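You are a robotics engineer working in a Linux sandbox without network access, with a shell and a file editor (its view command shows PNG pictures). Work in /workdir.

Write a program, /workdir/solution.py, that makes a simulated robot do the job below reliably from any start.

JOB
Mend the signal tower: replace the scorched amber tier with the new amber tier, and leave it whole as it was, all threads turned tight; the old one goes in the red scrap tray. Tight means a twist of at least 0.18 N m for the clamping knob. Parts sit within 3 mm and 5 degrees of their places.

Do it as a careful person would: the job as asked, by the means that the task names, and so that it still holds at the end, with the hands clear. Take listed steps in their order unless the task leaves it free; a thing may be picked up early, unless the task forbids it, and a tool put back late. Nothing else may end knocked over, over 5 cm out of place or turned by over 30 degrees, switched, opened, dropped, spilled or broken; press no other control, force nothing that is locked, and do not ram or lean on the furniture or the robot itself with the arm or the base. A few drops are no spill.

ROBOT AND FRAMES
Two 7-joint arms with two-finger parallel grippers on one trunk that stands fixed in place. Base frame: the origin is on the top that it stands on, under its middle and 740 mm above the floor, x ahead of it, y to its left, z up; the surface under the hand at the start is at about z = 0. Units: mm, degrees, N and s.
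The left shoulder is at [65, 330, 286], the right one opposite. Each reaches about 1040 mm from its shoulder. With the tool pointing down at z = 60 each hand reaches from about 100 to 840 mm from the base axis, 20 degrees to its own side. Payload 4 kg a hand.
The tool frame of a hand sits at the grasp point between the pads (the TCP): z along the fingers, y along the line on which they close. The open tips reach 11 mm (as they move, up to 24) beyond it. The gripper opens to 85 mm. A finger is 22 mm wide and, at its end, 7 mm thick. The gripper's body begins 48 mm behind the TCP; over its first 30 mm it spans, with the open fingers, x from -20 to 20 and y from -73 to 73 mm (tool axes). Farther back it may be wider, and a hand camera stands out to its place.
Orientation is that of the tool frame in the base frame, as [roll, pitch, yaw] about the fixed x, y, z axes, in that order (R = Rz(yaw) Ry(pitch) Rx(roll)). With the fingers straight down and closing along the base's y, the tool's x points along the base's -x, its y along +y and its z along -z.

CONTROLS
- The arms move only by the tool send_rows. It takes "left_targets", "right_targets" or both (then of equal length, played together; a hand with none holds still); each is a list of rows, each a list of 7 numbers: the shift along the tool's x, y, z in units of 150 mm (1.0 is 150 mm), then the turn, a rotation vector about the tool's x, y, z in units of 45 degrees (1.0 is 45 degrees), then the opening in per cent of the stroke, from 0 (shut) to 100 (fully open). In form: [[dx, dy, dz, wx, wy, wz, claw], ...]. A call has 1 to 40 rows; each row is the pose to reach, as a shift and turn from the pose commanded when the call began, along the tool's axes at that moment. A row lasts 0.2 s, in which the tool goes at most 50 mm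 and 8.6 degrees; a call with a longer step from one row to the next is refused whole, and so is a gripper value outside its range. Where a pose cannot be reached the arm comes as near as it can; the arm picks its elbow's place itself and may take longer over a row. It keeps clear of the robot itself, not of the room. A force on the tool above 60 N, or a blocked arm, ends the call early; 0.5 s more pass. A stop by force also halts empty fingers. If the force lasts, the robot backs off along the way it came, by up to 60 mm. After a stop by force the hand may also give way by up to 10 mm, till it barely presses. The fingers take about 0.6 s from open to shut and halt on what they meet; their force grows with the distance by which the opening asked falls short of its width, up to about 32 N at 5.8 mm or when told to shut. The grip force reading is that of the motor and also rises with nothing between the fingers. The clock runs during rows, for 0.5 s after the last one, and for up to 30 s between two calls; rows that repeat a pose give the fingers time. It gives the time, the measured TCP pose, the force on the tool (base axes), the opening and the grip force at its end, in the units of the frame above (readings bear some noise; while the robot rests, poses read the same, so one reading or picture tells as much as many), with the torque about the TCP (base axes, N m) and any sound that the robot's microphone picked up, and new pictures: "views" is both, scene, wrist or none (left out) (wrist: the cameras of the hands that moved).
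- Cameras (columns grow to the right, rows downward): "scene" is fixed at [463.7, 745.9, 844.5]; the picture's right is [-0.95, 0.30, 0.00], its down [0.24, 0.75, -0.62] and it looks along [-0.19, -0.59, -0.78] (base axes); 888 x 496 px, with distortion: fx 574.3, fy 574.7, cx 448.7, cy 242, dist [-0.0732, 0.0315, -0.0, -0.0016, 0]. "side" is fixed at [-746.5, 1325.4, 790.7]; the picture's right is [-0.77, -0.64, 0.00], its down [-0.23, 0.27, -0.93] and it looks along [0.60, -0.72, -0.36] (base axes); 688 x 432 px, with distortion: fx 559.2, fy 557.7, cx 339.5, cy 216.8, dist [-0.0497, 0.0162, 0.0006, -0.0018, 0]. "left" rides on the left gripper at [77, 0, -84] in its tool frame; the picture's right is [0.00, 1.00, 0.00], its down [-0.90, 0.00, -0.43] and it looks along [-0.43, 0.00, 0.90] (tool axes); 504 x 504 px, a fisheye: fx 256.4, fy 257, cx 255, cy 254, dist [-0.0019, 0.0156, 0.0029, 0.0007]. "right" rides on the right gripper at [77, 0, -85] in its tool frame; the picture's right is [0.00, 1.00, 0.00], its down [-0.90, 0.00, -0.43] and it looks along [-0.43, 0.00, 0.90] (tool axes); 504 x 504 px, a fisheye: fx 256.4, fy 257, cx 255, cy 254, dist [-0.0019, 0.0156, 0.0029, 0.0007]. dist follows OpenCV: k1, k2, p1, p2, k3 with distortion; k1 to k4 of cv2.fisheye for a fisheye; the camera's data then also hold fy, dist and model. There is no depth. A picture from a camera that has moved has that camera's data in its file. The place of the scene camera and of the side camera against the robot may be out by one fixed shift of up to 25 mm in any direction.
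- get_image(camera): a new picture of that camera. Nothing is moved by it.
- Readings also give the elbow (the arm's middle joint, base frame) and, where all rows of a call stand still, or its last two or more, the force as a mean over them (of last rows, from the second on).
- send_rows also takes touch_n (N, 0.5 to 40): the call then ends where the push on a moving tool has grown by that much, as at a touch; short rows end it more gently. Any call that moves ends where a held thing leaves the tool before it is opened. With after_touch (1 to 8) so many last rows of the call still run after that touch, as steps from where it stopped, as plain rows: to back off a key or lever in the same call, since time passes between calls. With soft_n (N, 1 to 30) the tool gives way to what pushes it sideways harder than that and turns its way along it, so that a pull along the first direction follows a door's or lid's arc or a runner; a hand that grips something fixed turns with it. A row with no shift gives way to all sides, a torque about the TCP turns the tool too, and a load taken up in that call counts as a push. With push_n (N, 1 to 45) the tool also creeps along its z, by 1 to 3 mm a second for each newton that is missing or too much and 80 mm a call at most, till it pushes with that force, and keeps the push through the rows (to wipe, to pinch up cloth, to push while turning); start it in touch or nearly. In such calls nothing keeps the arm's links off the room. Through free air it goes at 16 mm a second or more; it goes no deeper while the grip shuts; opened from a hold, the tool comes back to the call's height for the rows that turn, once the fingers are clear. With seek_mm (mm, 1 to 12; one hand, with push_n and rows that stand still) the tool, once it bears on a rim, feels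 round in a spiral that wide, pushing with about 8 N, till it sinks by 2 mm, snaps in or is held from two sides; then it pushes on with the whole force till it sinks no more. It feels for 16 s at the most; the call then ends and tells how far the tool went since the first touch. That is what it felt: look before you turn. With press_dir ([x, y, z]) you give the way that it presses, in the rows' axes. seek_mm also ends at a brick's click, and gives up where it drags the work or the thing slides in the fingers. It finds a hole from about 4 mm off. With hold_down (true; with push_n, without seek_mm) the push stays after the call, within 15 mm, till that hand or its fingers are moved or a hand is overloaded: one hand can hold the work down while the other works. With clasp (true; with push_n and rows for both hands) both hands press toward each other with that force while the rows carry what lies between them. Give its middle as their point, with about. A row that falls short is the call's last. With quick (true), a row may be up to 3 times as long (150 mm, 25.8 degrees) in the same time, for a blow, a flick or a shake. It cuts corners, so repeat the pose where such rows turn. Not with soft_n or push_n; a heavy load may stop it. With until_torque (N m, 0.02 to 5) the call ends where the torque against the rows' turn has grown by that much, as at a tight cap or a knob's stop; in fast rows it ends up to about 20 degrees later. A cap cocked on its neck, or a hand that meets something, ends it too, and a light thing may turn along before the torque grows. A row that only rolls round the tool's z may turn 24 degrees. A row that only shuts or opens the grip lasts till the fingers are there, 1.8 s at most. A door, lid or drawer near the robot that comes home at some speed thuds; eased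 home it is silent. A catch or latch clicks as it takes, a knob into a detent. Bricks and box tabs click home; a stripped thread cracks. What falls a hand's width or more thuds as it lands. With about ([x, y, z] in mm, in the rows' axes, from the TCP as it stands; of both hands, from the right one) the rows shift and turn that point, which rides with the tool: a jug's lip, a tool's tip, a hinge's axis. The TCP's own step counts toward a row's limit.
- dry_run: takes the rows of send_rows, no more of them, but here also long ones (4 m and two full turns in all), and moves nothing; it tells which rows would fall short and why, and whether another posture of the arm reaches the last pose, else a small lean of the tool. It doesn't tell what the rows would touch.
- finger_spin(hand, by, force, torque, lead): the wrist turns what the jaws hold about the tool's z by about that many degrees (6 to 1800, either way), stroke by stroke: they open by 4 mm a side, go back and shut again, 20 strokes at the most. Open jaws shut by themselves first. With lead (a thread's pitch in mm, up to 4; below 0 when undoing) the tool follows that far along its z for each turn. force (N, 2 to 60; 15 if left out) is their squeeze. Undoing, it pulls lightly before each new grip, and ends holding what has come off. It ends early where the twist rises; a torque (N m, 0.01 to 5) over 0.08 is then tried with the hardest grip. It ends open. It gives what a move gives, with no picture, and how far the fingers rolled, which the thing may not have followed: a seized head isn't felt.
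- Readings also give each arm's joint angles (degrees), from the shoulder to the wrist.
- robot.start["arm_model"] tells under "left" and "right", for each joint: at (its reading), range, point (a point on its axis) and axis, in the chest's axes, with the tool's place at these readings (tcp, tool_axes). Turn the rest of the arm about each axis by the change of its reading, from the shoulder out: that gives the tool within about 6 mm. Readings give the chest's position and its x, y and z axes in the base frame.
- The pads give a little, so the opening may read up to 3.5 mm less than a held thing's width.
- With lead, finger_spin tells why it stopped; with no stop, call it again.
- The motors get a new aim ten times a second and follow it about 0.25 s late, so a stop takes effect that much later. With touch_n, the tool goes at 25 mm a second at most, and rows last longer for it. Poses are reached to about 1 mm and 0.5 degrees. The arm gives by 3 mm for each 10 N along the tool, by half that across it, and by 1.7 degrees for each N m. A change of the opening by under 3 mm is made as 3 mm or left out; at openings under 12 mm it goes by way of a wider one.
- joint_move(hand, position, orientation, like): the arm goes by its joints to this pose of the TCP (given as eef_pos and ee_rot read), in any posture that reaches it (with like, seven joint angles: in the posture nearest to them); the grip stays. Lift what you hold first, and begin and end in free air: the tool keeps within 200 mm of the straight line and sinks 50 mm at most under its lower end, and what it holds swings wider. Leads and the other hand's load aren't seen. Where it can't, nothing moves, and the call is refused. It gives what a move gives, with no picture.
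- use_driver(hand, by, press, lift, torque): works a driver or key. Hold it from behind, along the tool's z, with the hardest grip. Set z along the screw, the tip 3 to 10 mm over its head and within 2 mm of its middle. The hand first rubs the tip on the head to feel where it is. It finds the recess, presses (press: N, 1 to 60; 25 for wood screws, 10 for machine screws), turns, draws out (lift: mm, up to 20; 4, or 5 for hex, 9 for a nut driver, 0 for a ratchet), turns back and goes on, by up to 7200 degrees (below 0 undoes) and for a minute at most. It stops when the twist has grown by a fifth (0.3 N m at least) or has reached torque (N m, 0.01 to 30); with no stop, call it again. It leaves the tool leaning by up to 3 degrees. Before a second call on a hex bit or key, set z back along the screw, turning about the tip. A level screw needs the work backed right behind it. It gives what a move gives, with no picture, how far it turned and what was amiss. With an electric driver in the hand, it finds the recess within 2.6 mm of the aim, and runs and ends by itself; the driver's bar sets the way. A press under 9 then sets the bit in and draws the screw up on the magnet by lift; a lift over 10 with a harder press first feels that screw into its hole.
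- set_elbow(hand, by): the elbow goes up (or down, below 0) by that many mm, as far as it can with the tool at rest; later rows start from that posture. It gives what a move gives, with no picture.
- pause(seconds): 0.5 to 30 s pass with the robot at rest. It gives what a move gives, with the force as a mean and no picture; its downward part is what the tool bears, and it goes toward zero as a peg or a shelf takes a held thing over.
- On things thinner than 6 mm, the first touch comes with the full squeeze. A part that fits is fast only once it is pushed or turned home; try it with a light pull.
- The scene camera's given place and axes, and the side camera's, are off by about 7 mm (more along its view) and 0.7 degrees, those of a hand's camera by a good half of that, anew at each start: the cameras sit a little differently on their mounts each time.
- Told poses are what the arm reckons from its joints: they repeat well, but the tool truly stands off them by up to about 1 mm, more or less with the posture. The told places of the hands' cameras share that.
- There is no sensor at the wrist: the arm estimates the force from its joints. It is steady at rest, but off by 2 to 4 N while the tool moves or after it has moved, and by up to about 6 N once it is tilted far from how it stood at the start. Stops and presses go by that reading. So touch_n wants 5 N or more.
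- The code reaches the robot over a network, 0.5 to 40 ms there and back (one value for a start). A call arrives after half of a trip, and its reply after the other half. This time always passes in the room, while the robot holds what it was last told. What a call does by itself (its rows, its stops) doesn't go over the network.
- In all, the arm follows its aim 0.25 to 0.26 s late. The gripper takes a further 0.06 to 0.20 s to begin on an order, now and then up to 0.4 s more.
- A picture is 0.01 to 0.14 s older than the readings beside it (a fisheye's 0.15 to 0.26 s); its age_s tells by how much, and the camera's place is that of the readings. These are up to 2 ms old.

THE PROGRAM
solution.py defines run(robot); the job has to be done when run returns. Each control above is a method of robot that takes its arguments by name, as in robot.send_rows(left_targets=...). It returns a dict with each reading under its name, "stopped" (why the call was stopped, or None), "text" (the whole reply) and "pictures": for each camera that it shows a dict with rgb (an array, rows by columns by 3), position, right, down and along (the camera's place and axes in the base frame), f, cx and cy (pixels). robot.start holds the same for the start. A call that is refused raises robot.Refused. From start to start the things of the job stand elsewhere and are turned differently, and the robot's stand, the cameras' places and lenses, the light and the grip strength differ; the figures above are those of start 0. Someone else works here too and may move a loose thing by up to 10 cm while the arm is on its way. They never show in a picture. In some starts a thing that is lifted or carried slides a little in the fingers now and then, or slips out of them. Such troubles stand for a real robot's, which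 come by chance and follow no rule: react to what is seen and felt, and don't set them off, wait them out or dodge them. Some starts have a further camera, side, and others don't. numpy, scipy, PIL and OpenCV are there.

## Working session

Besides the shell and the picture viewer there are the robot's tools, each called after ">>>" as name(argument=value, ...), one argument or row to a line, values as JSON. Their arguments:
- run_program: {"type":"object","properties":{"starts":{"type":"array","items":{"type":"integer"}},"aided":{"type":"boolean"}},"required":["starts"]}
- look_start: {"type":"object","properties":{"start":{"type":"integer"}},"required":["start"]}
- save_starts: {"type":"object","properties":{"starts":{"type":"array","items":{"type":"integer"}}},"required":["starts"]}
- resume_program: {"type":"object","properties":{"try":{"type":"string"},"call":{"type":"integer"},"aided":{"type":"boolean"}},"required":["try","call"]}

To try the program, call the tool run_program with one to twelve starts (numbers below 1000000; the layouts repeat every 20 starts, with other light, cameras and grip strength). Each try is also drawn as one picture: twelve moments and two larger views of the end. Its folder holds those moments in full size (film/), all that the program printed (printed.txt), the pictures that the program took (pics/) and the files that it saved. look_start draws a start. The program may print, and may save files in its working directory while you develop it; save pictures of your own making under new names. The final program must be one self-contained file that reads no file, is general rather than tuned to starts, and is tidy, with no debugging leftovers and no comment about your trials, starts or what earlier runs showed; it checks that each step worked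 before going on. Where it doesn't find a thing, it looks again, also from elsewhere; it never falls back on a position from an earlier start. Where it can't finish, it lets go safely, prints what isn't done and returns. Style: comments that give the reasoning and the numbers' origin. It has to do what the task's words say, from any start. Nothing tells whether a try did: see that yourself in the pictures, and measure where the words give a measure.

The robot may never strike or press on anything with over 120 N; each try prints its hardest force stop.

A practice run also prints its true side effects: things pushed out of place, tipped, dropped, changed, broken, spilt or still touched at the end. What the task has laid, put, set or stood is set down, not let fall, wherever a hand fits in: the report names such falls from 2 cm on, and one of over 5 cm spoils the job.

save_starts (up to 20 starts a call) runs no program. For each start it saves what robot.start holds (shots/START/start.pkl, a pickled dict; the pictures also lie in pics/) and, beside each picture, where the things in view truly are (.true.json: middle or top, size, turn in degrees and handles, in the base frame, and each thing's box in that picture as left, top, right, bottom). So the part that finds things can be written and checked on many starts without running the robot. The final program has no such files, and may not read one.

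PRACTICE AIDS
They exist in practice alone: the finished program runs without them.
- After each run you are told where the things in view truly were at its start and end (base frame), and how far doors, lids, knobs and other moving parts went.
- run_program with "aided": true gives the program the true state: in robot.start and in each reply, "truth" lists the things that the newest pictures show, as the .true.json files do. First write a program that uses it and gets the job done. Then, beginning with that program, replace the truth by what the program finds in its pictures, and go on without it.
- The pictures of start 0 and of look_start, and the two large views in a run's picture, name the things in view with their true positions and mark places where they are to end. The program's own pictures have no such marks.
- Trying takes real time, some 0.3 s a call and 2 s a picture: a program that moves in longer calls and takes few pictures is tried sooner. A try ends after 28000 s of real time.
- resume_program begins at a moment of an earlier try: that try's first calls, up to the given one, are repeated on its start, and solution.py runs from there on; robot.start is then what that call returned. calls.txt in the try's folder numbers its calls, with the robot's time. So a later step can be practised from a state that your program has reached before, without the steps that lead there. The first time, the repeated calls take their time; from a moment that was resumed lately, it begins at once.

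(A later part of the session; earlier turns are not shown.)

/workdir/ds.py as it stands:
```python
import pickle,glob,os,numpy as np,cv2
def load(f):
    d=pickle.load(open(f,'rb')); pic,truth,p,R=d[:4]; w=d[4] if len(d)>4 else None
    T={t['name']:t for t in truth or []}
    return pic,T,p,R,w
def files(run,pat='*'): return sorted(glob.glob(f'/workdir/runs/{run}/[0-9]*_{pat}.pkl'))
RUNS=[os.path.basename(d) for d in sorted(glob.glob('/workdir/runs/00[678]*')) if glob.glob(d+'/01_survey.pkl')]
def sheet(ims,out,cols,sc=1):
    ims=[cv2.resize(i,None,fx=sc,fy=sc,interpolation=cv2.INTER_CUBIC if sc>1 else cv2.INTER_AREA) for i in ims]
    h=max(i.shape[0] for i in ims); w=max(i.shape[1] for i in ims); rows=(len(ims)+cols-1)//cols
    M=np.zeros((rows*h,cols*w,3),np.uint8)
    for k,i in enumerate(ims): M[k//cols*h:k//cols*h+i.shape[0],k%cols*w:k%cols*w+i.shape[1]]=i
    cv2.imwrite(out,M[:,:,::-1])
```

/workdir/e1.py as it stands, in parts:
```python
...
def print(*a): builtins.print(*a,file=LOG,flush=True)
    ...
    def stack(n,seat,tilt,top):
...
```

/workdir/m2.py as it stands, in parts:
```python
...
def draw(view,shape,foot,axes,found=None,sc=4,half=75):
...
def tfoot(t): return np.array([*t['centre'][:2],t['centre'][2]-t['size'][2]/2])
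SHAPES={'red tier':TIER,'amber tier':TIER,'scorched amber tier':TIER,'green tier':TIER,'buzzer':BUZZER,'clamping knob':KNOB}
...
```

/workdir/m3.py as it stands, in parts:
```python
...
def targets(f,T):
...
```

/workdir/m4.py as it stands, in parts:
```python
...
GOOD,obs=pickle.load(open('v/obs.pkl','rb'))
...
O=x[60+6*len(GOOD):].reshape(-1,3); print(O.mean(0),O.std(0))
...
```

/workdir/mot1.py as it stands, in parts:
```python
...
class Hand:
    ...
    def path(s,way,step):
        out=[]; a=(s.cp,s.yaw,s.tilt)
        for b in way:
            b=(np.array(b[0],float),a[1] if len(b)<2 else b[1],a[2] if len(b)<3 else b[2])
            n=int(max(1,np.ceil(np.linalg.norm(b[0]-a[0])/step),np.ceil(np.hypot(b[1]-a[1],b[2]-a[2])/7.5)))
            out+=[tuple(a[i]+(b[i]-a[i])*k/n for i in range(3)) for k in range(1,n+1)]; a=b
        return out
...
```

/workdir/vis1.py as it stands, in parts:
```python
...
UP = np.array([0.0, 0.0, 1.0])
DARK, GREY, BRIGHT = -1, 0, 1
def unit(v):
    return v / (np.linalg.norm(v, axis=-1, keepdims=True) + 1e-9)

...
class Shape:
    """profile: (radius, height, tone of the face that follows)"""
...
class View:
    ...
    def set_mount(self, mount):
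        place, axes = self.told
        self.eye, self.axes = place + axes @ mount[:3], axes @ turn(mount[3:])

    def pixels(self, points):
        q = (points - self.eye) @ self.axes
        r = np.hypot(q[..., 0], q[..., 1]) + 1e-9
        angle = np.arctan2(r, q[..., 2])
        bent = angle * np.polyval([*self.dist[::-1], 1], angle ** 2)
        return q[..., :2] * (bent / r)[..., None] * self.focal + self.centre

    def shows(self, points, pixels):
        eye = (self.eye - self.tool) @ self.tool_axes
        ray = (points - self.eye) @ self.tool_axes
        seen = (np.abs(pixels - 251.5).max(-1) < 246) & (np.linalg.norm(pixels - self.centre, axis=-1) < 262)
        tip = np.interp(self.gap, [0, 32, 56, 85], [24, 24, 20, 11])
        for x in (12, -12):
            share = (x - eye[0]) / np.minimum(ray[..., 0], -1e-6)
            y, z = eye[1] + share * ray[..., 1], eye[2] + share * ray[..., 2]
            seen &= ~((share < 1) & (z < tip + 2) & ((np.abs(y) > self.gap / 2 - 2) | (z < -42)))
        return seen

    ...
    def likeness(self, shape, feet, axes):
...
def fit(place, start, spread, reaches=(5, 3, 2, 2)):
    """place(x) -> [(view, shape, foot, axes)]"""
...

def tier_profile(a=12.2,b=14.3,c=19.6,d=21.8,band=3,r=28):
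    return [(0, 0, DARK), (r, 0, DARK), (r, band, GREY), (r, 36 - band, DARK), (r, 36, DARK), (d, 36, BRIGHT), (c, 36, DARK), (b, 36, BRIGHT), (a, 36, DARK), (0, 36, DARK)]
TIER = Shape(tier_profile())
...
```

```bash
cd /workdir && python3 - <<'E'
from m2 import *
np.set_printoptions(precision=2,suppress=True,linewidth=150)
for run in ['008_start2007','008_start5010']:
  for f in files(run,'held_*')[8:]:
    pic,T,p,R,w=load(f); b=os.path.basename(f)[8:-4]
    n=[k for k in SHAPES if k.startswith(b)][0]
    A=np.c_[pic['right'],pic['down'],pic['along']]
    print(b,p,'cam in tool',(pic['position']-p)@R,'part in cam',(np.array(T[n]['centre'])-pic['position'])@A)
E
```

```text
amber [328.4  87.4  89.9] cam in tool [ 76.52   0.6  -84.23] part in cam [ -1.1   34.4  115.69]
amber [365.6 179.3 233.6] cam in tool [ 76.72   0.5  -84.46] part in cam [ -1.14  34.29 115.73]
amber [364.9 178.9 198.7] cam in tool [ 76.3    0.5  -84.29] part in cam [ -1.52  34.54 115.33]
amber [365.  178.9  96.8] cam in tool [ 76.73   0.49 -84.32] part in cam [ -1.49  34.82 115.67]
amber [363.9 178.2 204.8] cam in tool [ 76.66   0.5  -84.24] part in cam [ -1.44  34.24 115.74]
amber [366.3 178.5 200.1] cam in tool [ 76.45   0.4  -84.16] part in cam [ -0.8   34.35 115.8 ]
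amber [365.8 179.1  96.8] cam in tool [ 76.51   0.35 -84.38] part in cam [ -1.21  33.88 115.85]
red [290.6  -2.   90.5] cam in tool [ 76.8    0.85 -84.  ] part in cam [ -1.37  28.33 116.98]
red [365.  180.1 235.1] cam in tool [ 76.7    0.63 -84.2 ] part in cam [ -0.6   29.36 117.23]
red [363.1 177.9 201.7] cam in tool [ 76.75   0.45 -84.17] part in cam [ -1.51  29.27 116.8 ]
red [364.7 179.  135.2] cam in tool [ 77.05   0.98 -84.36] part in cam [ -1.59  29.41 117.59]
red [362.9 177.7 206.9] cam in tool [ 76.85   0.3  -84.17] part in cam [ -1.23  29.2  116.92]
red [366.1 179.7 201.6] cam in tool [ 76.95   0.15 -84.37] part in cam [ -0.17  28.88 117.78]
red [366.1 179.5 135.2] cam in tool [ 77.15   0.25 -84.07] part in cam [ -1.3   29.14 117.16]
buzzer [401.2  20.   90.2] cam in tool [ 77.26   0.28 -84.14] part in cam [ -0.33  27.14 122.88]
buzzer [365.6 178.9 235.6] cam in tool [ 76.75   0.73 -84.33] part in cam [ -1.27  26.4  123.14]
buzzer [366.6 177.3 198. ] cam in tool [ 76.55   0.33 -84.43] part in cam [ -0.9   26.73 122.77]
buzzer [366.2 178.  189.1] cam in tool [ 76.8    0.53 -84.1 ] part in cam [ -0.65  26.83 122.55]
buzzer [366.  177.8 202.9] cam in tool [ 76.85   0.23 -84.53] part in cam [ -1.14  27.46 123.12]
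buzzer [366.2 180.8 198.1] cam in tool [ 76.65   0.53 -84.23] part in cam [ -0.7   26.41 122.52]
buzzer [366.  180.1 167. ] cam in tool [ 76.65   0.43 -84.43] part in cam [ -1.27  26.65 122.74]
clamping [230.6  89.6  90.3] cam in tool [ 76.85   0.49 -83.94] part in cam [ -0.98  26.84 121.54]
clamping [365.2 180.3 234.6] cam in tool [ 76.7    0.39 -84.1 ] part in cam [ -0.51  27.12 122.21]
clamping [366.2 178.4 201.1] cam in tool [ 76.85   0.49 -84.24] part in cam [ -0.65  26.67 121.53]
clamping [365.5 179.4 192.9] cam in tool [ 77.05   0.33 -84.03] part in cam [ -0.92  26.43 122.19]
clamping [366.  178.3 205.7] cam in tool [ 76.55   0.39 -84.33] part in cam [ -1.32  26.02 121.99]
clamping [366.8 179.5 201.7] cam in tool [ 76.65   0.49 -84.33] part in cam [ -1.32  26.29 122.11]
clamping [365.5 179.6 193. ] cam in tool [ 76.5    0.49 -84.3 ] part in cam [ -0.96  26.09 122.36]
amber [210.3  33.9  90.4] cam in tool [ 76.79  -0.5  -83.99] part in cam [  0.62  34.19 116.28]
amber [365.6 180.4 235.5] cam in tool [ 76.82  -0.19 -83.83] part in cam [  0.65  34.86 116.08]
amber [363.1 179.9 200.7] cam in tool [ 76.96  -0.25 -83.97] part in cam [  1.11  34.46 116.62]
amber [363.7 179.1  97.2] cam in tool [ 77.11   0.2  -83.84] part in cam [  0.17  34.9  115.96]
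amber [362.7 179.8 205.8] cam in tool [ 77.19   0.05 -83.63] part in cam [  0.32  34.49 115.56]
amber [364.8 178.8 200.2] cam in tool [ 77.25   0.05 -83.85] part in cam [  0.18  34.6  116.15]
amber [364.6 178.8  97.4] cam in tool [ 76.88   0.1  -84.04] part in cam [  0.31  34.38 116.33]
red [311.2  -1.3  90.1] cam in tool [ 77.39  -0.05 -84.33] part in cam [ -0.1   29.42 117.52]
red [364.7 180.5 235. ] cam in tool [ 77.45  -0.15 -84.37] part in cam [  0.53  29.47 117.36]
red [363.5 177.1 202.2] cam in tool [ 77.3   -0.12 -84.5 ] part in cam [  0.78  28.77 117.44]
red [364.  178.6 135.3] cam in tool [ 77.59   0.08 -83.93] part in cam [  0.05  29.59 117.39]
red [363.1 176.7 207. ] cam in tool [ 77.35   0.03 -83.97] part in cam [  1.    29.58 117.08]
red [364.4 179.7 202.1] cam in tool [ 77.3    0.03 -84.  ] part in cam [  0.64  28.7  116.69]
red [364.8 179.4 135.2] cam in tool [ 77.25  -0.22 -84.17] part in cam [  0.62  29.11 117.26]
buzzer [261.2 119.5  90.6] cam in tool [ 77.19  -0.07 -84.03] part in cam [ -0.05  26.85 122.05]
buzzer [365.2 180.5 234.5] cam in tool [ 77.25  -0.27 -84.37] part in cam [  1.15  27.33 121.35]
buzzer [367.  179.7 197.8] cam in tool [ 77.45  -0.   -84.16] part in cam [  1.02  26.76 121.17]
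buzzer [365.3 179.6 166.2] cam in tool [ 77.35   0.23 -84.37] part in cam [  0.66  27.29 122.05]
buzzer [366.9 180.1 202.9] cam in tool [ 77.45   0.15 -84.56] part in cam [  0.11  26.92 121.79]
buzzer [365.  178.7 196.8] cam in tool [ 77.65  -0.06 -84.26] part in cam [  0.21  26.9  121.35]
buzzer [364.8 179.5 166.1] cam in tool [ 77.49   0.13 -84.23] part in cam [  0.21  27.25 121.9 ]
clamping [360.1  78.5  90.9] cam in tool [ 76.43  -0.35 -84.23] part in cam [  0.31  27.14 121.69]
clamping [364.6 180.  235.4] cam in tool [ 77.25   0.19 -84.14] part in cam [  0.35  28.33 122.58]
clamping [365.9 182.6 202. ] cam in tool [ 77.45   0.06 -84.34] part in cam [  0.17  28.31 122.3 ]
clamping [364.7 181.3 192.9] cam in tool [ 77.4   -0.22 -84.1 ] part in cam [  0.65  28.5  123.22]
clamping [366.9 183.  209.8] cam in tool [ 77.25  -0.28 -84.43] part in cam [  0.45  28.12 123.2 ]
clamping [365.4 181.3 202.1] cam in tool [ 77.6   -0.22 -84.  ] part in cam [  0.92  28.65 123.39]
clamping [364.6 181.3 193. ] cam in tool [ 77.3    0.08 -84.4 ] part in cam [  0.58  28.37 123.51]
```

```bash
cd /workdir && cat >> m4.py <<'E'
A=[];B=[];C=[]
for k,(ri,f,n,v,f0,fd,e0,_) in enumerate(obs):
    b=os.path.basename(f)[3:-4]
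    if b in('tower','stacked') and 'tier' in n and np.abs(v.tool[:2]-f0[:2]).max()<3 and GOOD[ri]>'007':
        if b=='stacked': continue
        cmd=np.r_[f0[:2],235]; tilt=42 if 'scorched' in n else 0
        Rc=Rotation.from_euler('ZY',[-90,tilt],degrees=True).as_matrix()@np.diag([-1.,1,-1])
        A.append(O[k]); B.append(v.tool-cmd); C.append(Rotation.from_matrix(v.tool_axes@Rc.T).as_rotvec(degrees=True))
        print(GOOD[ri],n[:3],O[k],v.tool-cmd,C[-1], v.told[0]-(cmd+Rc@[77,0,-84.2]))
A,B=np.array(A),np.array(B); print(A.std(0),B.std(0),(A-B).std(0))
E
python3 m4.py | tail -28
```

```text
[-0.07 -0.   -0.  ] [0.48 0.55 0.41]
007_start1 red [-0.86  1.49 -0.55] [-0.6  0.4  0.1] [-0.3  0.2  0.1] [-0.3 -0.1 -0.3]
007_start1 sco [-0.09 -1.15 -0.06] [0.3 0.2 0.4] [-0.    0.3   0.37] [ 1.   -0.78  0.1 ]
007_start12 red [ 0.01 -0.58  0.1 ] [ 0.5  0.  -0.1] [-0.1 -0.   0.2] [-0.3  0.   0. ]
007_start12 sco [-0.17 -0.02 -0.22] [-0.1 -0.3 -0.6] [-0.1   0.07  0.17] [-0.3  -0.38 -0.7 ]
007_start18 red [ 0.56  3.83 -1.15] [-0.5 -0.1  0.2] [-0.2  0.2  0.2] [-0.6  0.5 -0.2]
007_start18 sco [ 1.34 -0.48 -0.07] [ 0.  -1.  -0.5] [ 0.3   0.22 -0.1 ] [ 0.5  -1.38 -0.6 ]
007_start2 red [ 0.21  0.17 -0.19] [ 0.3  0.4 -0.4] [-0.1 -0.   0.2] [ 0.1  0.5 -0.4]
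007_start2 sco [-0.39 -0.43 -0.12] [0.4 0.3 0.2] [-0.1   0.07  0.37] [0.6  0.62 0.  ]
007_start3 red [ 0.26 -0.34 -0.04] [ 0.  -0.2 -0.4] [-0.2  0.  -0. ] [ 0.3 -0.7 -0.5]
007_start3 sco [-0.35 -0.56 -0.07] [ 0.8 -0.4 -0.3] [ 0.1   0.07 -0.13] [ 1.2  -1.18 -0.3 ]
007_start6 red [ 0.2  -0.47  0.14] [-0.2  0.6  0.1] [0.1 0.1 0.1] [-0.4 -0.1  0.5]
007_start6 sco [ 0.87  0.67 -0.06] [0.1 0.1 0. ] [-0.    0.22  0.4 ] [ 0.3  -0.88  0.1 ]
008_start12019 red [-0.2  -0.45  0.06] [ 0.5  0.6 -0.1] [-0.   0.1  0.1] [ 0.   0.1 -0.6]
008_start12019 sco [ 0.85  1.88 -0.08] [0.2 0.2 0.5] [-0.2  -0.07  0.13] [-0.4   0.22 -0.5 ]
008_start2007 red [-0.75  1.38 -0.53] [0.  0.2 0.1] [-0.1  0.1 -0. ] [ 0.7  0.1 -0.1]
008_start2007 sco [ 0.01 -0.88 -0.06] [0.6 0.1 0.9] [-0.3   0.07  0.27] [1.3  0.42 0.7 ]
008_start4009 red [ 0.09 -0.25  0.1 ] [-0.2  0.7 -0.2] [-0.1 -0.   0.3] [-0.5  1.2 -0.3]
008_start4009 sco [1.15 4.07 0.  ] [0.4 0.6 0.1] [-0.    0.3   0.47] [ 0.6   0.62 -0.2 ]
008_start5010 red [-0.18 -0.06  0.13] [-0.2 -0.4  0.2] [-0.2  0.1  0.1] [-0.3  0.3  0.1]
008_start5010 sco [0.04 1.31 0.  ] [0.1 0.3 0.2] [-0.1 -0.   0.3] [0.3  0.62 0.  ]
008_start6011 red [-0.04  0.09 -0.19] [ 0.6  0.  -0.3] [0.1 0.2 0.2] [ 1.  -0.2 -0.2]
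008_start6011 sco [ 0.7  -0.34 -0.08] [ 0.5 -0.2  0.7] [-0.    0.3   0.37] [ 1.6  -0.58  0.4 ]
008_start7013 red [-0.06 -0.15 -0.05] [ 0.6 -0.3 -0.2] [0.1 0.1 0.1] [ 0.2 -0.9  0.1]
008_start7013 sco [ 0.08  0.66 -0.14] [0.7 0.2 0.2] [0.1  0.22 0.2 ] [ 0.9  -0.98 -0.2 ]
008_start8014 red [ 0.31  0.83 -0.32] [0.4 0.4 0. ] [-0.3 -0.   0.1] [ 0.   0.4 -0.5]
008_start8014 sco [-0.32  0.62 -0.09] [ 0.3 -0.3  0. ] [0.1  0.07 0.07] [ 0.   -1.18 -0.1 ]
[0.52 1.27 0.26] [0.36 0.39 0.35] [0.62 1.24 0.44]
```

```bash
cd /workdir && python3 - <<'E'
from m2 import *
np.set_printoptions(precision=2,suppress=True,linewidth=150)
D=[]
for run in [r for r in RUNS if r>'007']:
  fs=files(run)
  for i,f in enumerate(fs[:-2]):
    b=os.path.basename(f)[3:-4]
    if b.startswith('over_') and 'held' in fs[i+1] and 'held' in fs[i+2]:
        n=[k for k in SHAPES if k.startswith(b[5:])][0]
        _,T0,p0,_,_=load(f); q=np.array(T0[n]['centre'])
        if np.abs(q[:2]-p0[:2]).max()>2: continue
        out=[]
        for g,cmd in((fs[i+1],np.r_[q[:2],90]),(fs[i+2],None)):
            pic,T,p,R,w=load(g)
            if cmd is None: cmd=np.r_[T['green tier']['centre'][:2],235]
            yaw=np.round(np.degrees(np.arctan2(-R[1,0],-R[0,0]))/10)*10; tilt=42 if 'amber' in n else 0
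            Rc=Rotation.from_euler('ZY',[yaw,tilt],degrees=True).as_matrix()@np.diag([-1.,1,-1])
            c=np.array(T[n]['centre']); out.append(np.r_[(c-cmd)@Rc,(c-p)@R,(c-pic['position'])@np.c_[pic['right'],pic['down'],pic['along']]])
        D.append(out[1]-out[0])
D=np.array(D); D=D[np.abs(D).max(1)<2.5]; print(len(D),'per-pose noise: cmd',D[:,:3].std(0)/1.414,'told tcp',D[:,3:6].std(0)/1.414,'told cam',D[:,6:].std(0)/1.414)
E
```

```text
52 per-pose noise: cmd [0.56 0.66 0.45] told tcp [0.34 0.35 0.33] told cam [0.55 0.45 0.36]
```

```bash
cd /workdir
python3 - <<'E'
import re
s=open('/workdir/vis1.py').read()
i=s.index('def tier_profile')
s=s[:i]+'''TIER = Shape([(0, 0, DARK), (27.8, 0.6, DARK), (27.8, 4, GREY), (27.8, 31.6, DARK), (27.85, 35.7, DARK), (21.15, 35.7, BRIGHT), (19, 35.7, DARK), (14.1, 35.7, BRIGHT), (12, 35.7, DARK), (0, 35.7, DARK)])
BUZZER = Shape([(0, 0, GREY), (28, 0, GREY), (28, 13, GREY), (26.2, 15.8, GREY), (5.25, 15.8, DARK), (0, 12, DARK)])
KNOB = Shape([(0, 10.5, DARK), (16, 10.5, DARK), (16, 22.2, DARK), (14.5,25,DARK), (0, 25, DARK)])
'''
open('/workdir/vis1.py','w').write(s)
E
cat > m5.py <<'E'
from m2 import *
import pickle,collections
np.set_printoptions(precision=2,suppress=True,linewidth=150)
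M=pickle.load(open('v/mounts.pkl','rb'))
exec(open('m3.py').read().split('obs=[]')[0].split('import vis1')[1])
E=collections.defaultdict(list)
for run in GOOD:
    for f in files(run):
        pic,T,p,R,w=load(f)
        for n in targets(f,T):
            if n not in T: continue
            v=View(pic,p,R,w); v.set_mount(M[run]); f0=tfoot(T[n]); S=SHAPES[n]
            g=np.arange(-3,3.1,1.5); feet=f0+np.stack(np.meshgrid(g,g,g*2),-1).reshape(-1,3); sc=v.likeness(S,feet,I); f1=feet[sc.argmax()]
            x,q,found,e=fit(lambda x:[(v,S,x,I)],f1,[3,3,3])
            ray=unit(f0+S.height*UP-v.eye); side=unit(np.cross(ray,v.axes[:,1])); A=np.c_[side,np.cross(ray,side),ray]
            b=os.path.basename(f)[3:-4].split('_')[0]
            if b=='held': d=(x-f0)@np.c_[R[:,1],np.cross(R[:,1],UP),UP]
            else: d=(x-f0)@A
            E[b,n].append([*d,sc.max(),q,np.linalg.norm(f0+S.height*UP-v.eye)])
for k in sorted(E):
    a=np.array(E[k]); print(k,len(a),'mean',np.median(a[:,:3],0),'sd',a[:,:3].std(0),'max',np.abs(a[:,:3]).max(0),'like',np.percentile(a[:,3],[0,50]),'q',np.percentile(a[:,4],[0,50]),int(a[:,5].mean()))
E
time python3 m3.py; python3 m4.py | sed 's/np.float64//g' | head -24 | tail -19; time python3 m5.py
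```

```text
626
0.3153014179592598
[((0.0), (0.0)), ((28.51), (2.46)), ((27.2), (2.71)), ((27.85), (31.27)), ((27.86), (35.41)), ((21.14), (35.7)), ((18.99), (35.63)), ((14.12), (35.68)), ((11.95), (35.65)), ((0.0), (35.7))]
[((0.0), (0.0)), ((27.67), (-1.02)), ((28.0), (13.06)), ((26.16), (15.71)), ((5.23), (15.8)), ((0.0), (12.0))]
[((0.0), (10.5)), ((16.06), (10.54)), ((16.01), (22.06)), ((14.41), (24.93)), ((0.0), (25.0))]
006_start4 [-2.26 -2.93  0.17 -0.37  0.32  0.19]
007_start1 [-0.15 -3.25 -2.21 -0.23  0.27 -0.1 ]
007_start12 [ 0.33 -1.93  7.71 -0.48  0.12  0.1 ]
007_start18 [-0.65  0.16  3.22 -0.19 -0.34  0.57]
007_start2 [ 1.11 -3.2   3.52 -0.46 -0.32 -0.51]
007_start3 [-0.79  0.87 -4.97 -0.24  0.28  0.6 ]
007_start6 [ 0.57 -1.98  3.46 -0.14  0.32 -0.08]
008_start12019 [ -0.48  -2.44 -10.59  -0.58   0.07   0.19]
008_start2007 [-4.73 -3.69 -4.44 -0.35  0.41  0.76]
008_start4009 [ 0.    0.84 -0.98 -0.23 -0.47  0.09]
008_start5010 [ 2.3   1.11 -2.45 -0.72  0.22  0.21]
008_start6011 [-0.27 -1.66 -2.   -0.59 -0.09  0.5 ]
008_start7013 [ 1.36  0.25  6.45 -0.41 -0.19  0.33]
008_start8014 [-3.37 -2.35 -1.51 -0.22  0.19  0.12]
[-0.07  0.   -0.  ] [0.48 0.55 0.41]
('around', 'buzzer') 14 mean [0.13 0.39 0.02] sd [0.3  0.47 0.36] max [0.57 1.36 0.73] like [0.58 0.65] q [0.62 0.74] 119
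('around', 'red tier') 14 mean [0.24 0.43 0.16] sd [0.23 0.39 0.2 ] max [0.65 0.71 0.65] like [0.79 0.82] q [0.78 0.84] 108
('around', 'scorched amber tier') 14 mean [0.13 0.01 0.07] sd [0.39 0.31 0.32] max [0.62 0.65 0.8 ] like [0.91 0.94] q [0.94 1.  ] 104
('cal', 'clamping knob') 42 mean [-0.25 -0.14 -0.77] sd [0.75 0.8  0.89] max [2.08 2.24 2.73] like [0.63 0.72] q [0.52 0.59] 146
('held', 'amber tier') 77 mean [-0.01 -0.14 -0.08] sd [0.38 0.39 0.27] max [1.01 1.2  0.78] like [0.87 0.9 ] q [0.88 0.92] 105
('held', 'buzzer') 105 mean [ 0.06  0.07 -0.14] sd [0.38 0.33 0.33] max [1.63 1.26 1.16] like [0.51 0.63] q [0.47 0.7 ] 120
('held', 'clamping knob') 105 mean [ 0.02  1.34 -2.07] sd [0.61 0.66 0.69] max [2.18 3.29 3.69] like [0.49 0.59] q [0.37 0.57] 116
('held', 'red tier') 105 mean [-0.01  0.05 -0.09] sd [0.37 0.34 0.5 ] max [1.   0.96 4.16] like [0.78 0.87] q [0.74 0.87] 109
('held', 'scorched amber tier') 28 mean [-0.26 -0.03  0.04] sd [0.38 0.27 0.42] max [0.87 0.61 0.81] like [0.87 0.91] q [0.89 0.91] 104
('over', 'amber tier') 16 mean [-0.43 -0.97  0.54] sd [0.69 1.21 2.21] max [1.86 5.28 7.2 ] like [0.22 0.95] q [0.1 1. ] 164
('over', 'buzzer') 14 mean [-0.04 -0.34 -0.25] sd [0.81 0.75 1.59] max [2.06 1.2  3.91] like [0.66 0.72] q [0.6  0.71] 171
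('over', 'clamping knob') 14 mean [-0.01  0.56 -0.24] sd [1.2  0.95 3.81] max [ 2.87  2.57 10.04] like [0.69 0.75] q [0.36 0.61] 163
('over', 'red tier') 16 mean [-0.13  0.31  1.47] sd [0.68 1.01 1.52] max [1.33 2.54 4.07] like [0.02 0.93] q [0.03 0.86] 154
('put', 'buzzer') 14 mean [ 0.41 -0.68 -0.51] sd [0.81 1.1  1.76] max [1.97 2.19 5.7 ] like [0.7  0.76] q [0.62 0.73] 185
('put', 'clamping knob') 14 mean [-0.58 -0.75 -2.1 ] sd [1.23 1.5  3.68] max [ 2.51  3.99 11.37] like [0.72 0.78] q [0.36 0.6 ] 176
('put', 'red tier') 14 mean [ 0.1   0.05 -0.48] sd [0.52 0.98 1.34] max [0.96 2.41 3.64] like [0.9  0.93] q [0.78 0.88] 168
('put', 'scorched amber tier') 14 mean [ 0.31  0.05 -0.5 ] sd [0.66 0.53 1.27] max [1.54 1.39 4.44] like [0.9  0.93] q [0.93 0.99] 175
('stacked', 'amber tier') 14 mean [ 0.23 -0.09  0.68] sd [0.49 0.41 1.24] max [1.05 0.7  2.47] like [0.9  0.93] q [0.91 1.  ] 241
('stacked', 'buzzer') 14 mean [ 0.57 -0.11  0.52] sd [0.42 0.44 2.26] max [1.49 1.31 7.59] like [0.51 0.56] q [0.53 0.65] 177
('stacked', 'red tier') 14 mean [0.28 0.07 0.37] sd [0.52 0.66 0.98] max [1.29 1.49 2.73] like [0.85 0.88] q [0.78 0.83] 193
('tower', 'buzzer') 14 mean [ 0.11 -0.01  0.23] sd [0.32 0.46 0.79] max [0.76 1.2  1.85] like [0.54 0.58] q [0.57 0.67] 177
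('tower', 'red tier') 14 mean [0.03 0.04 0.59] sd [0.4  1.23 0.52] max [0.91 4.13 1.69] like [0.81 0.87] q [0.73 0.83] 192
('tower', 'scorched amber tier') 14 mean [-0.08 -0.16  0.86] sd [0.62 1.53 0.59] max [1.45 4.57 2.49] like [0.89 0.93] q [0.93 1.  ] 241
real	1m18.920s
user	1m12.798s
sys	0m5.826s

real	0m24.483s
user	0m23.495s
sys	0m1.130s
```

```bash
cd /workdir && sed -i 's/seen &= ~((share < 1) & (z < tip + 2)/seen \&= ~((z < tip + 2)/' vis1.py && grep -n "seen &=" vis1.py && cat > m6.py <<'E'
from m2 import *
import pickle,collections
np.set_printoptions(precision=2,suppress=True,linewidth=150)
M=pickle.load(open('v/mounts.pkl','rb'))
exec(open('m3.py').read().split('obs=[]')[0].split('import vis1')[1])
D=[]
for run in GOOD:
    for f in files(run):
        b=os.path.basename(f)[3:-4]
        if 'clamping' in b or b=='cal':
            pic,T,p,R,w=load(f); v=View(pic,p,R,w); v.set_mount(M[run]); D.append((b.split('_')[0],v,tfoot(T['clamping knob']),R))
def test(S):
  E=collections.defaultdict(list)
  for b,v,f0,R in D:
    x,q,found,e=fit(lambda x:[(v,S,x,I)],f0,[3,3,3])
    ray=unit(f0+S.height*UP-v.eye); side=unit(np.cross(ray,v.axes[:,1])); A=np.c_[side,np.cross(ray,side),ray]
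    d=(x-f0)@(np.c_[R[:,1],np.cross(R[:,1],UP),UP] if b=='held' else A)
    E[b].append([*d,q])
  for k in sorted(E):
    a=np.array(E[k]); print('  ',k,len(a),'mean',np.median(a[:,:3],0),'sd',a[:,:3].std(0),'max',np.abs(a[:,:3]).max(0),'q',np.percentile(a[:,3],[0,50]))
for r,z0,z1,r2 in((16,10.5,22.2,14.5),(15.7,10,22.2,14.2),(15.8,10,22,14),(15.8,10.5,22.5,13.8),(15.8,11,22,14)):
    print(r,z0,z1,r2); test(Shape([(0,z0,DARK),(r,z0,DARK),(r,z1,DARK),(r2,25,DARK),(0,25,DARK)],72))
ims=[]
for b,v,f0,R in [d for d in D if d[0]=='held'][1::9]:
    S=KNOB; x,q,found,e=fit(lambda x:[(v,S,x,I)],f0,[3,3,3]); ims.append(draw(v,S,f0,I,found[0]))
sheet(ims[:8],'v/a.png',4)
E
python3 m6.py
```

```text
68:            seen &= ~((z < tip + 2) & ((np.abs(y) > self.gap / 2 - 2) | (z < -42)))
16 10.5 22.2 14.5
   cal 42 mean [-0.25 -0.18 -0.67] sd [0.76 0.76 1.19] max [2.09 1.98 6.55] q [0.32 0.59]
   held 105 mean [ 0.06  1.2  -1.76] sd [0.59 0.59 0.64] max [2.04 3.12 3.09] q [0.25 0.59]
   over 14 mean [-0.04  0.27  0.2 ] sd [1.19 1.06 1.21] max [2.88 2.53 3.5 ] q [0.56 0.64]
   put 14 mean [-0.58 -0.79 -0.3 ] sd [1.19 0.97 3.62] max [2.47 2.09 9.93] q [0.25 0.6 ]
15.7 10 22.2 14.2
   cal 42 mean [-0.21 -0.19 -2.62] sd [0.74 0.79 0.85] max [2.04 2.29 4.79] q [0.48 0.6 ]
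   held 105 mean [ 0.03  0.37 -0.83] sd [0.57 0.62 0.68] max [1.88 2.12 2.29] q [0.26 0.62]
   over 14 mean [-0.01  0.19 -1.85] sd [1.17 1.06 1.2 ] max [2.83 2.45 4.22] q [0.54 0.64]
   put 14 mean [-0.46 -0.64 -2.65] sd [1.16 0.97 3.02] max [ 2.42  2.15 11.92] q [0.29 0.61]
15.8 10 22 14
   cal 42 mean [-0.26 -0.24 -2.64] sd [0.74 0.79 0.88] max [2.02 2.3  4.41] q [0.51 0.58]
   held 105 mean [ 0.    0.23 -0.58] sd [0.58 0.63 0.71] max [1.9  2.01 2.75] q [0.27 0.59]
   over 14 mean [-0.03  0.05 -1.89] sd [1.17 1.09 1.15] max [2.85 2.41 4.07] q [0.54 0.64]
   put 14 mean [-0.49 -0.7  -2.76] sd [1.15 0.99 3.24] max [ 2.4   2.25 12.26] q [0.3  0.62]
15.8 10.5 22.5 13.8
   cal 42 mean [-0.26 -0.16 -3.09] sd [0.73 0.78 0.81] max [2.03 2.2  4.29] q [0.54 0.6 ]
   held 105 mean [-0.01 -0.64  0.41] sd [0.56 0.61 0.67] max [1.96 1.83 2.73] q [0.2  0.59]
   over 14 mean [-0.03  0.22 -1.95] sd [1.17 1.09 1.21] max [2.87 2.55 4.17] q [0.56 0.63]
   put 14 mean [-0.44 -1.01 -2.68] sd [1.15 1.06 4.75] max [ 2.37  2.11 14.15] q [0.26 0.61]
15.8 11 22 14
   cal 42 mean [-0.24 -0.17 -3.3 ] sd [0.74 0.79 0.79] max [2.01 2.22 4.88] q [0.54 0.6 ]
   held 105 mean [ 0.02 -0.5   0.21] sd [0.56 0.55 0.63] max [1.93 1.77 2.56] q [0.17 0.61]
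   over 14 mean [-0.06  0.18 -2.68] sd [1.17 1.06 1.12] max [2.85 2.46 4.68] q [0.55 0.64]
   put 14 mean [-0.48 -0.66 -3.52] sd [1.16 0.97 2.89] max [ 2.46  2.11 12.26] q [0.3  0.61]
```

View /workdir/v/a.png

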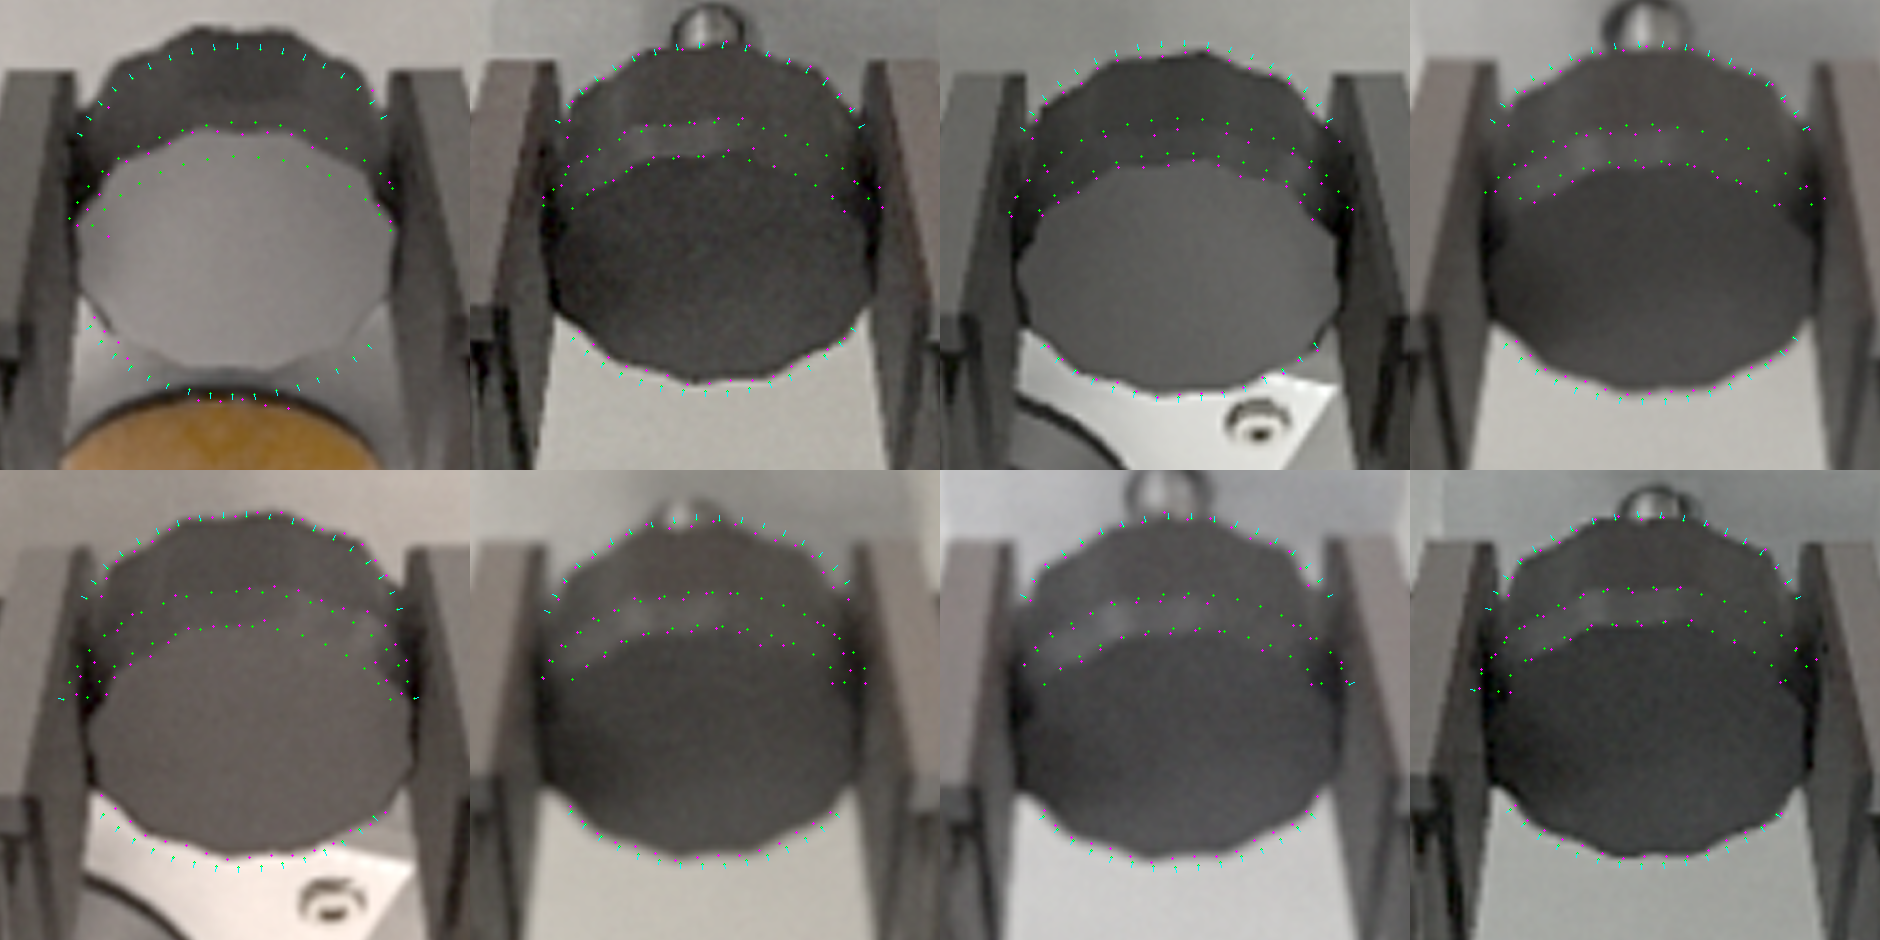

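```bash
cd /workdir && sed -i 's/^KNOB = .*/KNOB = Shape([(0, 11.3, DARK), (16, 11.3, DARK), (16, 22, DARK), (14.2, 25, DARK), (0, 25, DARK)])/' vis1.py && cat > m7.py <<'E'
from m2 import *
import pickle,collections,time
np.set_printoptions(precision=2,suppress=True,linewidth=170)
M=pickle.load(open('v/mounts.pkl','rb'))
def colours(v,S,foot):
    a=np.linspace(0,2*np.pi,36,endpoint=False); out=np.c_[np.cos(a),np.sin(a),0*a]
    white=np.median(v.rgb[40:280:4,90:414:4].reshape(-1,3),0)
    def at(P,ok=True):
        px=v.pixels(P); ok=ok&v.shows(P,px); u,w=np.rint(px[ok]).astype(int).T
        return np.median(v.smooth[w,u]/white,0) if len(u)>3 else np.zeros(3)
    side=foot+out*S.radius+UP*S.height/2
    return at(foot+0.6*S.radius*out+UP*S.height),at(side,(unit(v.eye-side)*out).sum(1)>0.1)
def peaks(v,S,z,k=4,step=3):
    X,Y=np.meshgrid(np.arange(120,620,step),np.arange(-150,680,step)); F=np.c_[X.ravel(),Y.ravel(),0*X.ravel()+z].astype(float)
    top=F+UP*S.height; ok=v.shows(top,v.pixels(top))&(unit(v.eye-top)[:,2]>0.55); F=F[ok]
    s=v.likeness(S,F,I); out=[]
    for i in range(k):
        j=s.argmax(); out.append((F[j],s[j])); s[np.linalg.norm(F-F[j],axis=1)<25]=-1
    return out
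if __name__=='__main__':
  import sys
  for run in list(M)[int(sys.argv[1])::4]:
    for f in files(run,'survey')+files(run,'seek')[:1]+files(run,'put_red'):
        pic,T,p,R,w=load(f); v=View(pic,p,R,w); v.set_mount(M[run]); t0=time.time()
        for S,sn in((TIER,'T'),(BUZZER,'B'),(KNOB,'K')):
            for F,s in peaks(v,S,0):
                x,q,_,_=fit(lambda x:[(v,S,np.r_[x,0],I)],F[:2],[3,3])
                near=[n for n,t in T.items() if n in SHAPES and np.linalg.norm(tfoot(t)-[*x,0])<6 and SHAPES[n] is S]
                if near or (s>0.45 and q>0.35): print(run[9:],os.path.basename(f)[3:8],sn,(near or['--'])[0][:5],x.round(),'s %.2f q %.2f'%(s,q),*colours(v,S,np.r_[x,0]))
E
(python3 m7.py 0 > v/o0.txt & python3 m7.py 1 > v/o1.txt; wait) ; cat v/o0.txt v/o1.txt | sort -k3,4 -s | cut -c1-100 | awk '{k=$3$4; c[k]++; if(c[k]<=9) print}'; cat v/o0.txt v/o1.txt | awk '{print $3,$4}' | sort | uniq -c
```

```text
4 surve B -- [295.  13.] s 0.91 q 0.50 [0.48 0.4  0.29] [0.51 0.45 0.41]
4 surve B -- [530. 136.] s 0.87 q 0.58 [0.66 0.66 0.65] [0.46 0.45 0.43]
4 surve B -- [396. 230.] s 0.84 q 0.53 [0.26 0.26 0.27] [0.52 0.53 0.54]
4 seek. B -- [358. 369.] s 0.85 q 0.44 [0.53 0.45 0.31] [0. 0. 0.]
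4 seek. B -- [363. 139.] s 0.79 q 0.66 [0.43 0.37 0.27] [0.27 0.28 0.27]
4 seek. B -- [388. -37.] s 0.71 q 0.44 [0.39 0.34 0.26] [0.64 0.23 0.22]
2 surve B -- [542. 141.] s 0.87 q 0.58 [0.79 0.79 0.77] [0.72 0.71 0.68]
2 surve B -- [246.  51.] s 0.85 q 0.61 [0.86 0.75 0.48] [0.5  0.44 0.37]
2 surve B -- [364. 169.] s 0.82 q 0.38 [0.34 0.34 0.34] [0. 0. 0.]
2 put_r B buzze [363.  -9.] s 0.69 q 0.75 [0.9  0.92 0.94] [0.38 0.38 0.39]
2007 put_r B buzze [401.  20.] s 0.67 q 0.70 [0.86 0.89 0.92] [0.48 0.49 0.5 ]
7013 put_r B buzze [342.  -2.] s 0.77 q 0.87 [1.11 1.12 1.16] [0.47 0.48 0.48]
1 put_r B buzze [361.  41.] s 0.64 q 0.73 [0.9  0.92 0.95] [0.4  0.41 0.41]
3 put_r B buzze [321.  88.] s 0.63 q 0.69 [1.   1.02 1.04] [0.63 0.63 0.63]
4009 put_r B buzze [261. 120.] s 0.79 q 0.67 [1.12 1.12 1.15] [0. 0. 0.]
8014 put_r B buzze [269. 129.] s 0.77 q 0.49 [1.11 1.12 1.14] [0. 0. 0.]
4 surve K -- [525. 136.] s 0.92 q 0.59 [0.25 0.24 0.24] [0.75 0.75 0.75]
4 surve K -- [297.  19.] s 0.77 q 0.54 [0.44 0.4  0.34] [0.54 0.47 0.35]
4 surve K -- [593. 351.] s 0.70 q 0.44 [0.27 0.27 0.26] [1.15 1.16 1.15]
4 surve K -- [532. 362.] s 0.66 q 0.39 [0.28 0.26 0.26] [1.17 1.15 1.12]
4 seek. K -- [365. 367.] s 0.87 q 0.43 [0.36 0.34 0.31] [0. 0. 0.]
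4 seek. K -- [486. 319.] s 0.75 q 0.60 [0.78 0.76 0.74] [0.69 0.68 0.68]
4 seek. K -- [363. 145.] s 0.75 q 0.57 [0.29 0.28 0.27] [0.42 0.37 0.27]
4 seek. K -- [604. 268.] s 0.69 q 0.41 [0.24 0.24 0.24] [0.97 0.98 0.99]
2 surve K -- [539. 142.] s 0.92 q 0.63 [0.29 0.29 0.29] [0.81 0.81 0.79]
2 put_r K clamp [362.  81.] s 0.69 q 0.51 [0.25 0.25 0.25] [0.2 0.2 0.2]
2007 put_r K clamp [229.  91.] s 0.81 q 0.71 [0.51 0.51 0.54] [0.37 0.37 0.37]
7013 put_r K clamp [392.  79.] s 0.68 q 0.64 [0.33 0.34 0.35] [0.23 0.24 0.23]
1 put_r K clamp [360. 132.] s 0.73 q 0.71 [0.29 0.29 0.29] [0.28 0.28 0.27]
3 put_r K clamp [321. 179.] s 0.76 q 0.60 [0.31 0.31 0.32] [0.46 0.45 0.45]
4009 put_r K clamp [362.  79.] s 0.63 q 0.52 [0.3  0.31 0.32] [0.33 0.32 0.31]
8014 put_r K clamp [362. 131.] s 0.69 q 0.41 [0.32 0.32 0.33] [0.43 0.43 0.43]
2007 surve T -- [580.  88.] s 0.84 q 0.37 [0.85 0.85 0.84] [0.96 0.94 0.91]
4 surve T amber [297.  17.] s 0.86 q 0.93 [0.46 0.39 0.29] [0. 0. 0.]
4 seek. T amber [293.  15.] s 0.78 q 0.68 [0.45 0.39 0.3 ] [0.77 0.5  0.22]
2 surve T amber [253.  60.] s 0.79 q 0.74 [0.81 0.69 0.43] [0.68 0.52 0.36]
2 put_r T amber [253.  62.] s 0.93 q 0.89 [0.31 0.31 0.31] [1.24 0.98 0.77]
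2007 surve T amber [329.  87.] s 0.73 q 0.80 [0.53 0.45 0.33] [0.65 0.55 0.49]
2007 put_r T amber [329.  89.] s 0.90 q 0.96 [0.33 0.33 0.33] [0. 0. 0.]
7013 surve T amber [293.  84.] s 0.82 q 0.82 [0.6  0.5  0.34] [0.65 0.53 0.43]
7013 put_r T amber [294.  85.] s 0.93 q 0.87 [0.27 0.27 0.28] [0.96 0.67 0.5 ]
1 surve T amber [258. 119.] s 0.83 q 0.83 [0.64 0.54 0.33] [0.64 0.48 0.37]
4 seek. T red t [388. -13.] s 0.77 q 0.63 [0.39 0.33 0.25] [0.63 0.25 0.24]
4 put_r T red t [391.  -9.] s 0.94 q 1.00 [0.23 0.22 0.22] [0. 0. 0.]
2 put_r T red t [201. -20.] s 0.89 q 0.83 [0.33 0.33 0.34] [0.83 0.49 0.49]
2007 put_r T red t [290.  -1.] s 0.88 q 0.83 [0.34 0.33 0.34] [0.79 0.51 0.51]
7013 put_r T red t [201.  59.] s 0.93 q 0.91 [0.44 0.44 0.45] [0.81 0.49 0.48]
1 put_r T red t [231.  31.] s 0.87 q 0.88 [0.34 0.35 0.35] [0.8  0.5  0.49]
3 put_r T red t [232.  89.] s 0.93 q 0.88 [0.51 0.49 0.48] [0.69 0.43 0.42]
4009 put_r T red t [281.  28.] s 0.89 q 0.82 [0.32 0.33 0.33] [0.8  0.53 0.53]
8014 put_r T red t [321.  38.] s 0.92 q 0.62 [0.28 0.28 0.29] [0.81 0.5  0.5 ]
4 seek. T scorc [362. 370.] s 0.89 q 0.96 [0.38 0.34 0.29] [0. 0. 0.]
2 seek. T scorc [366. 370.] s 0.87 q 0.81 [0.47 0.42 0.39] [0. 0. 0.]
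2007 seek. T scorc [366. 369.] s 0.85 q 0.92 [0.5  0.43 0.39] [0. 0. 0.]
7013 seek. T scorc [363. 370.] s 0.87 q 0.92 [0.46 0.41 0.39] [0. 0. 0.]
1 seek. T scorc [363. 421.] s 0.89 q 0.93 [0.44 0.38 0.36] [0. 0. 0.]
3 seek. T scorc [364. 469.] s 0.86 q 0.91 [0.45 0.38 0.35] [0. 0. 0.]
4009 seek. T scorc [364. 370.] s 0.88 q 0.82 [0.45 0.42 0.39] [0. 0. 0.]
8014 seek. T scorc [364. 419.] s 0.89 q 0.92 [0.45 0.41 0.38] [0. 0. 0.]
     31 B --
      7 B buzze
     50 K --
      7 K clamp
      1 T --
     14 T amber
      9 T red
      8 T scorc
```

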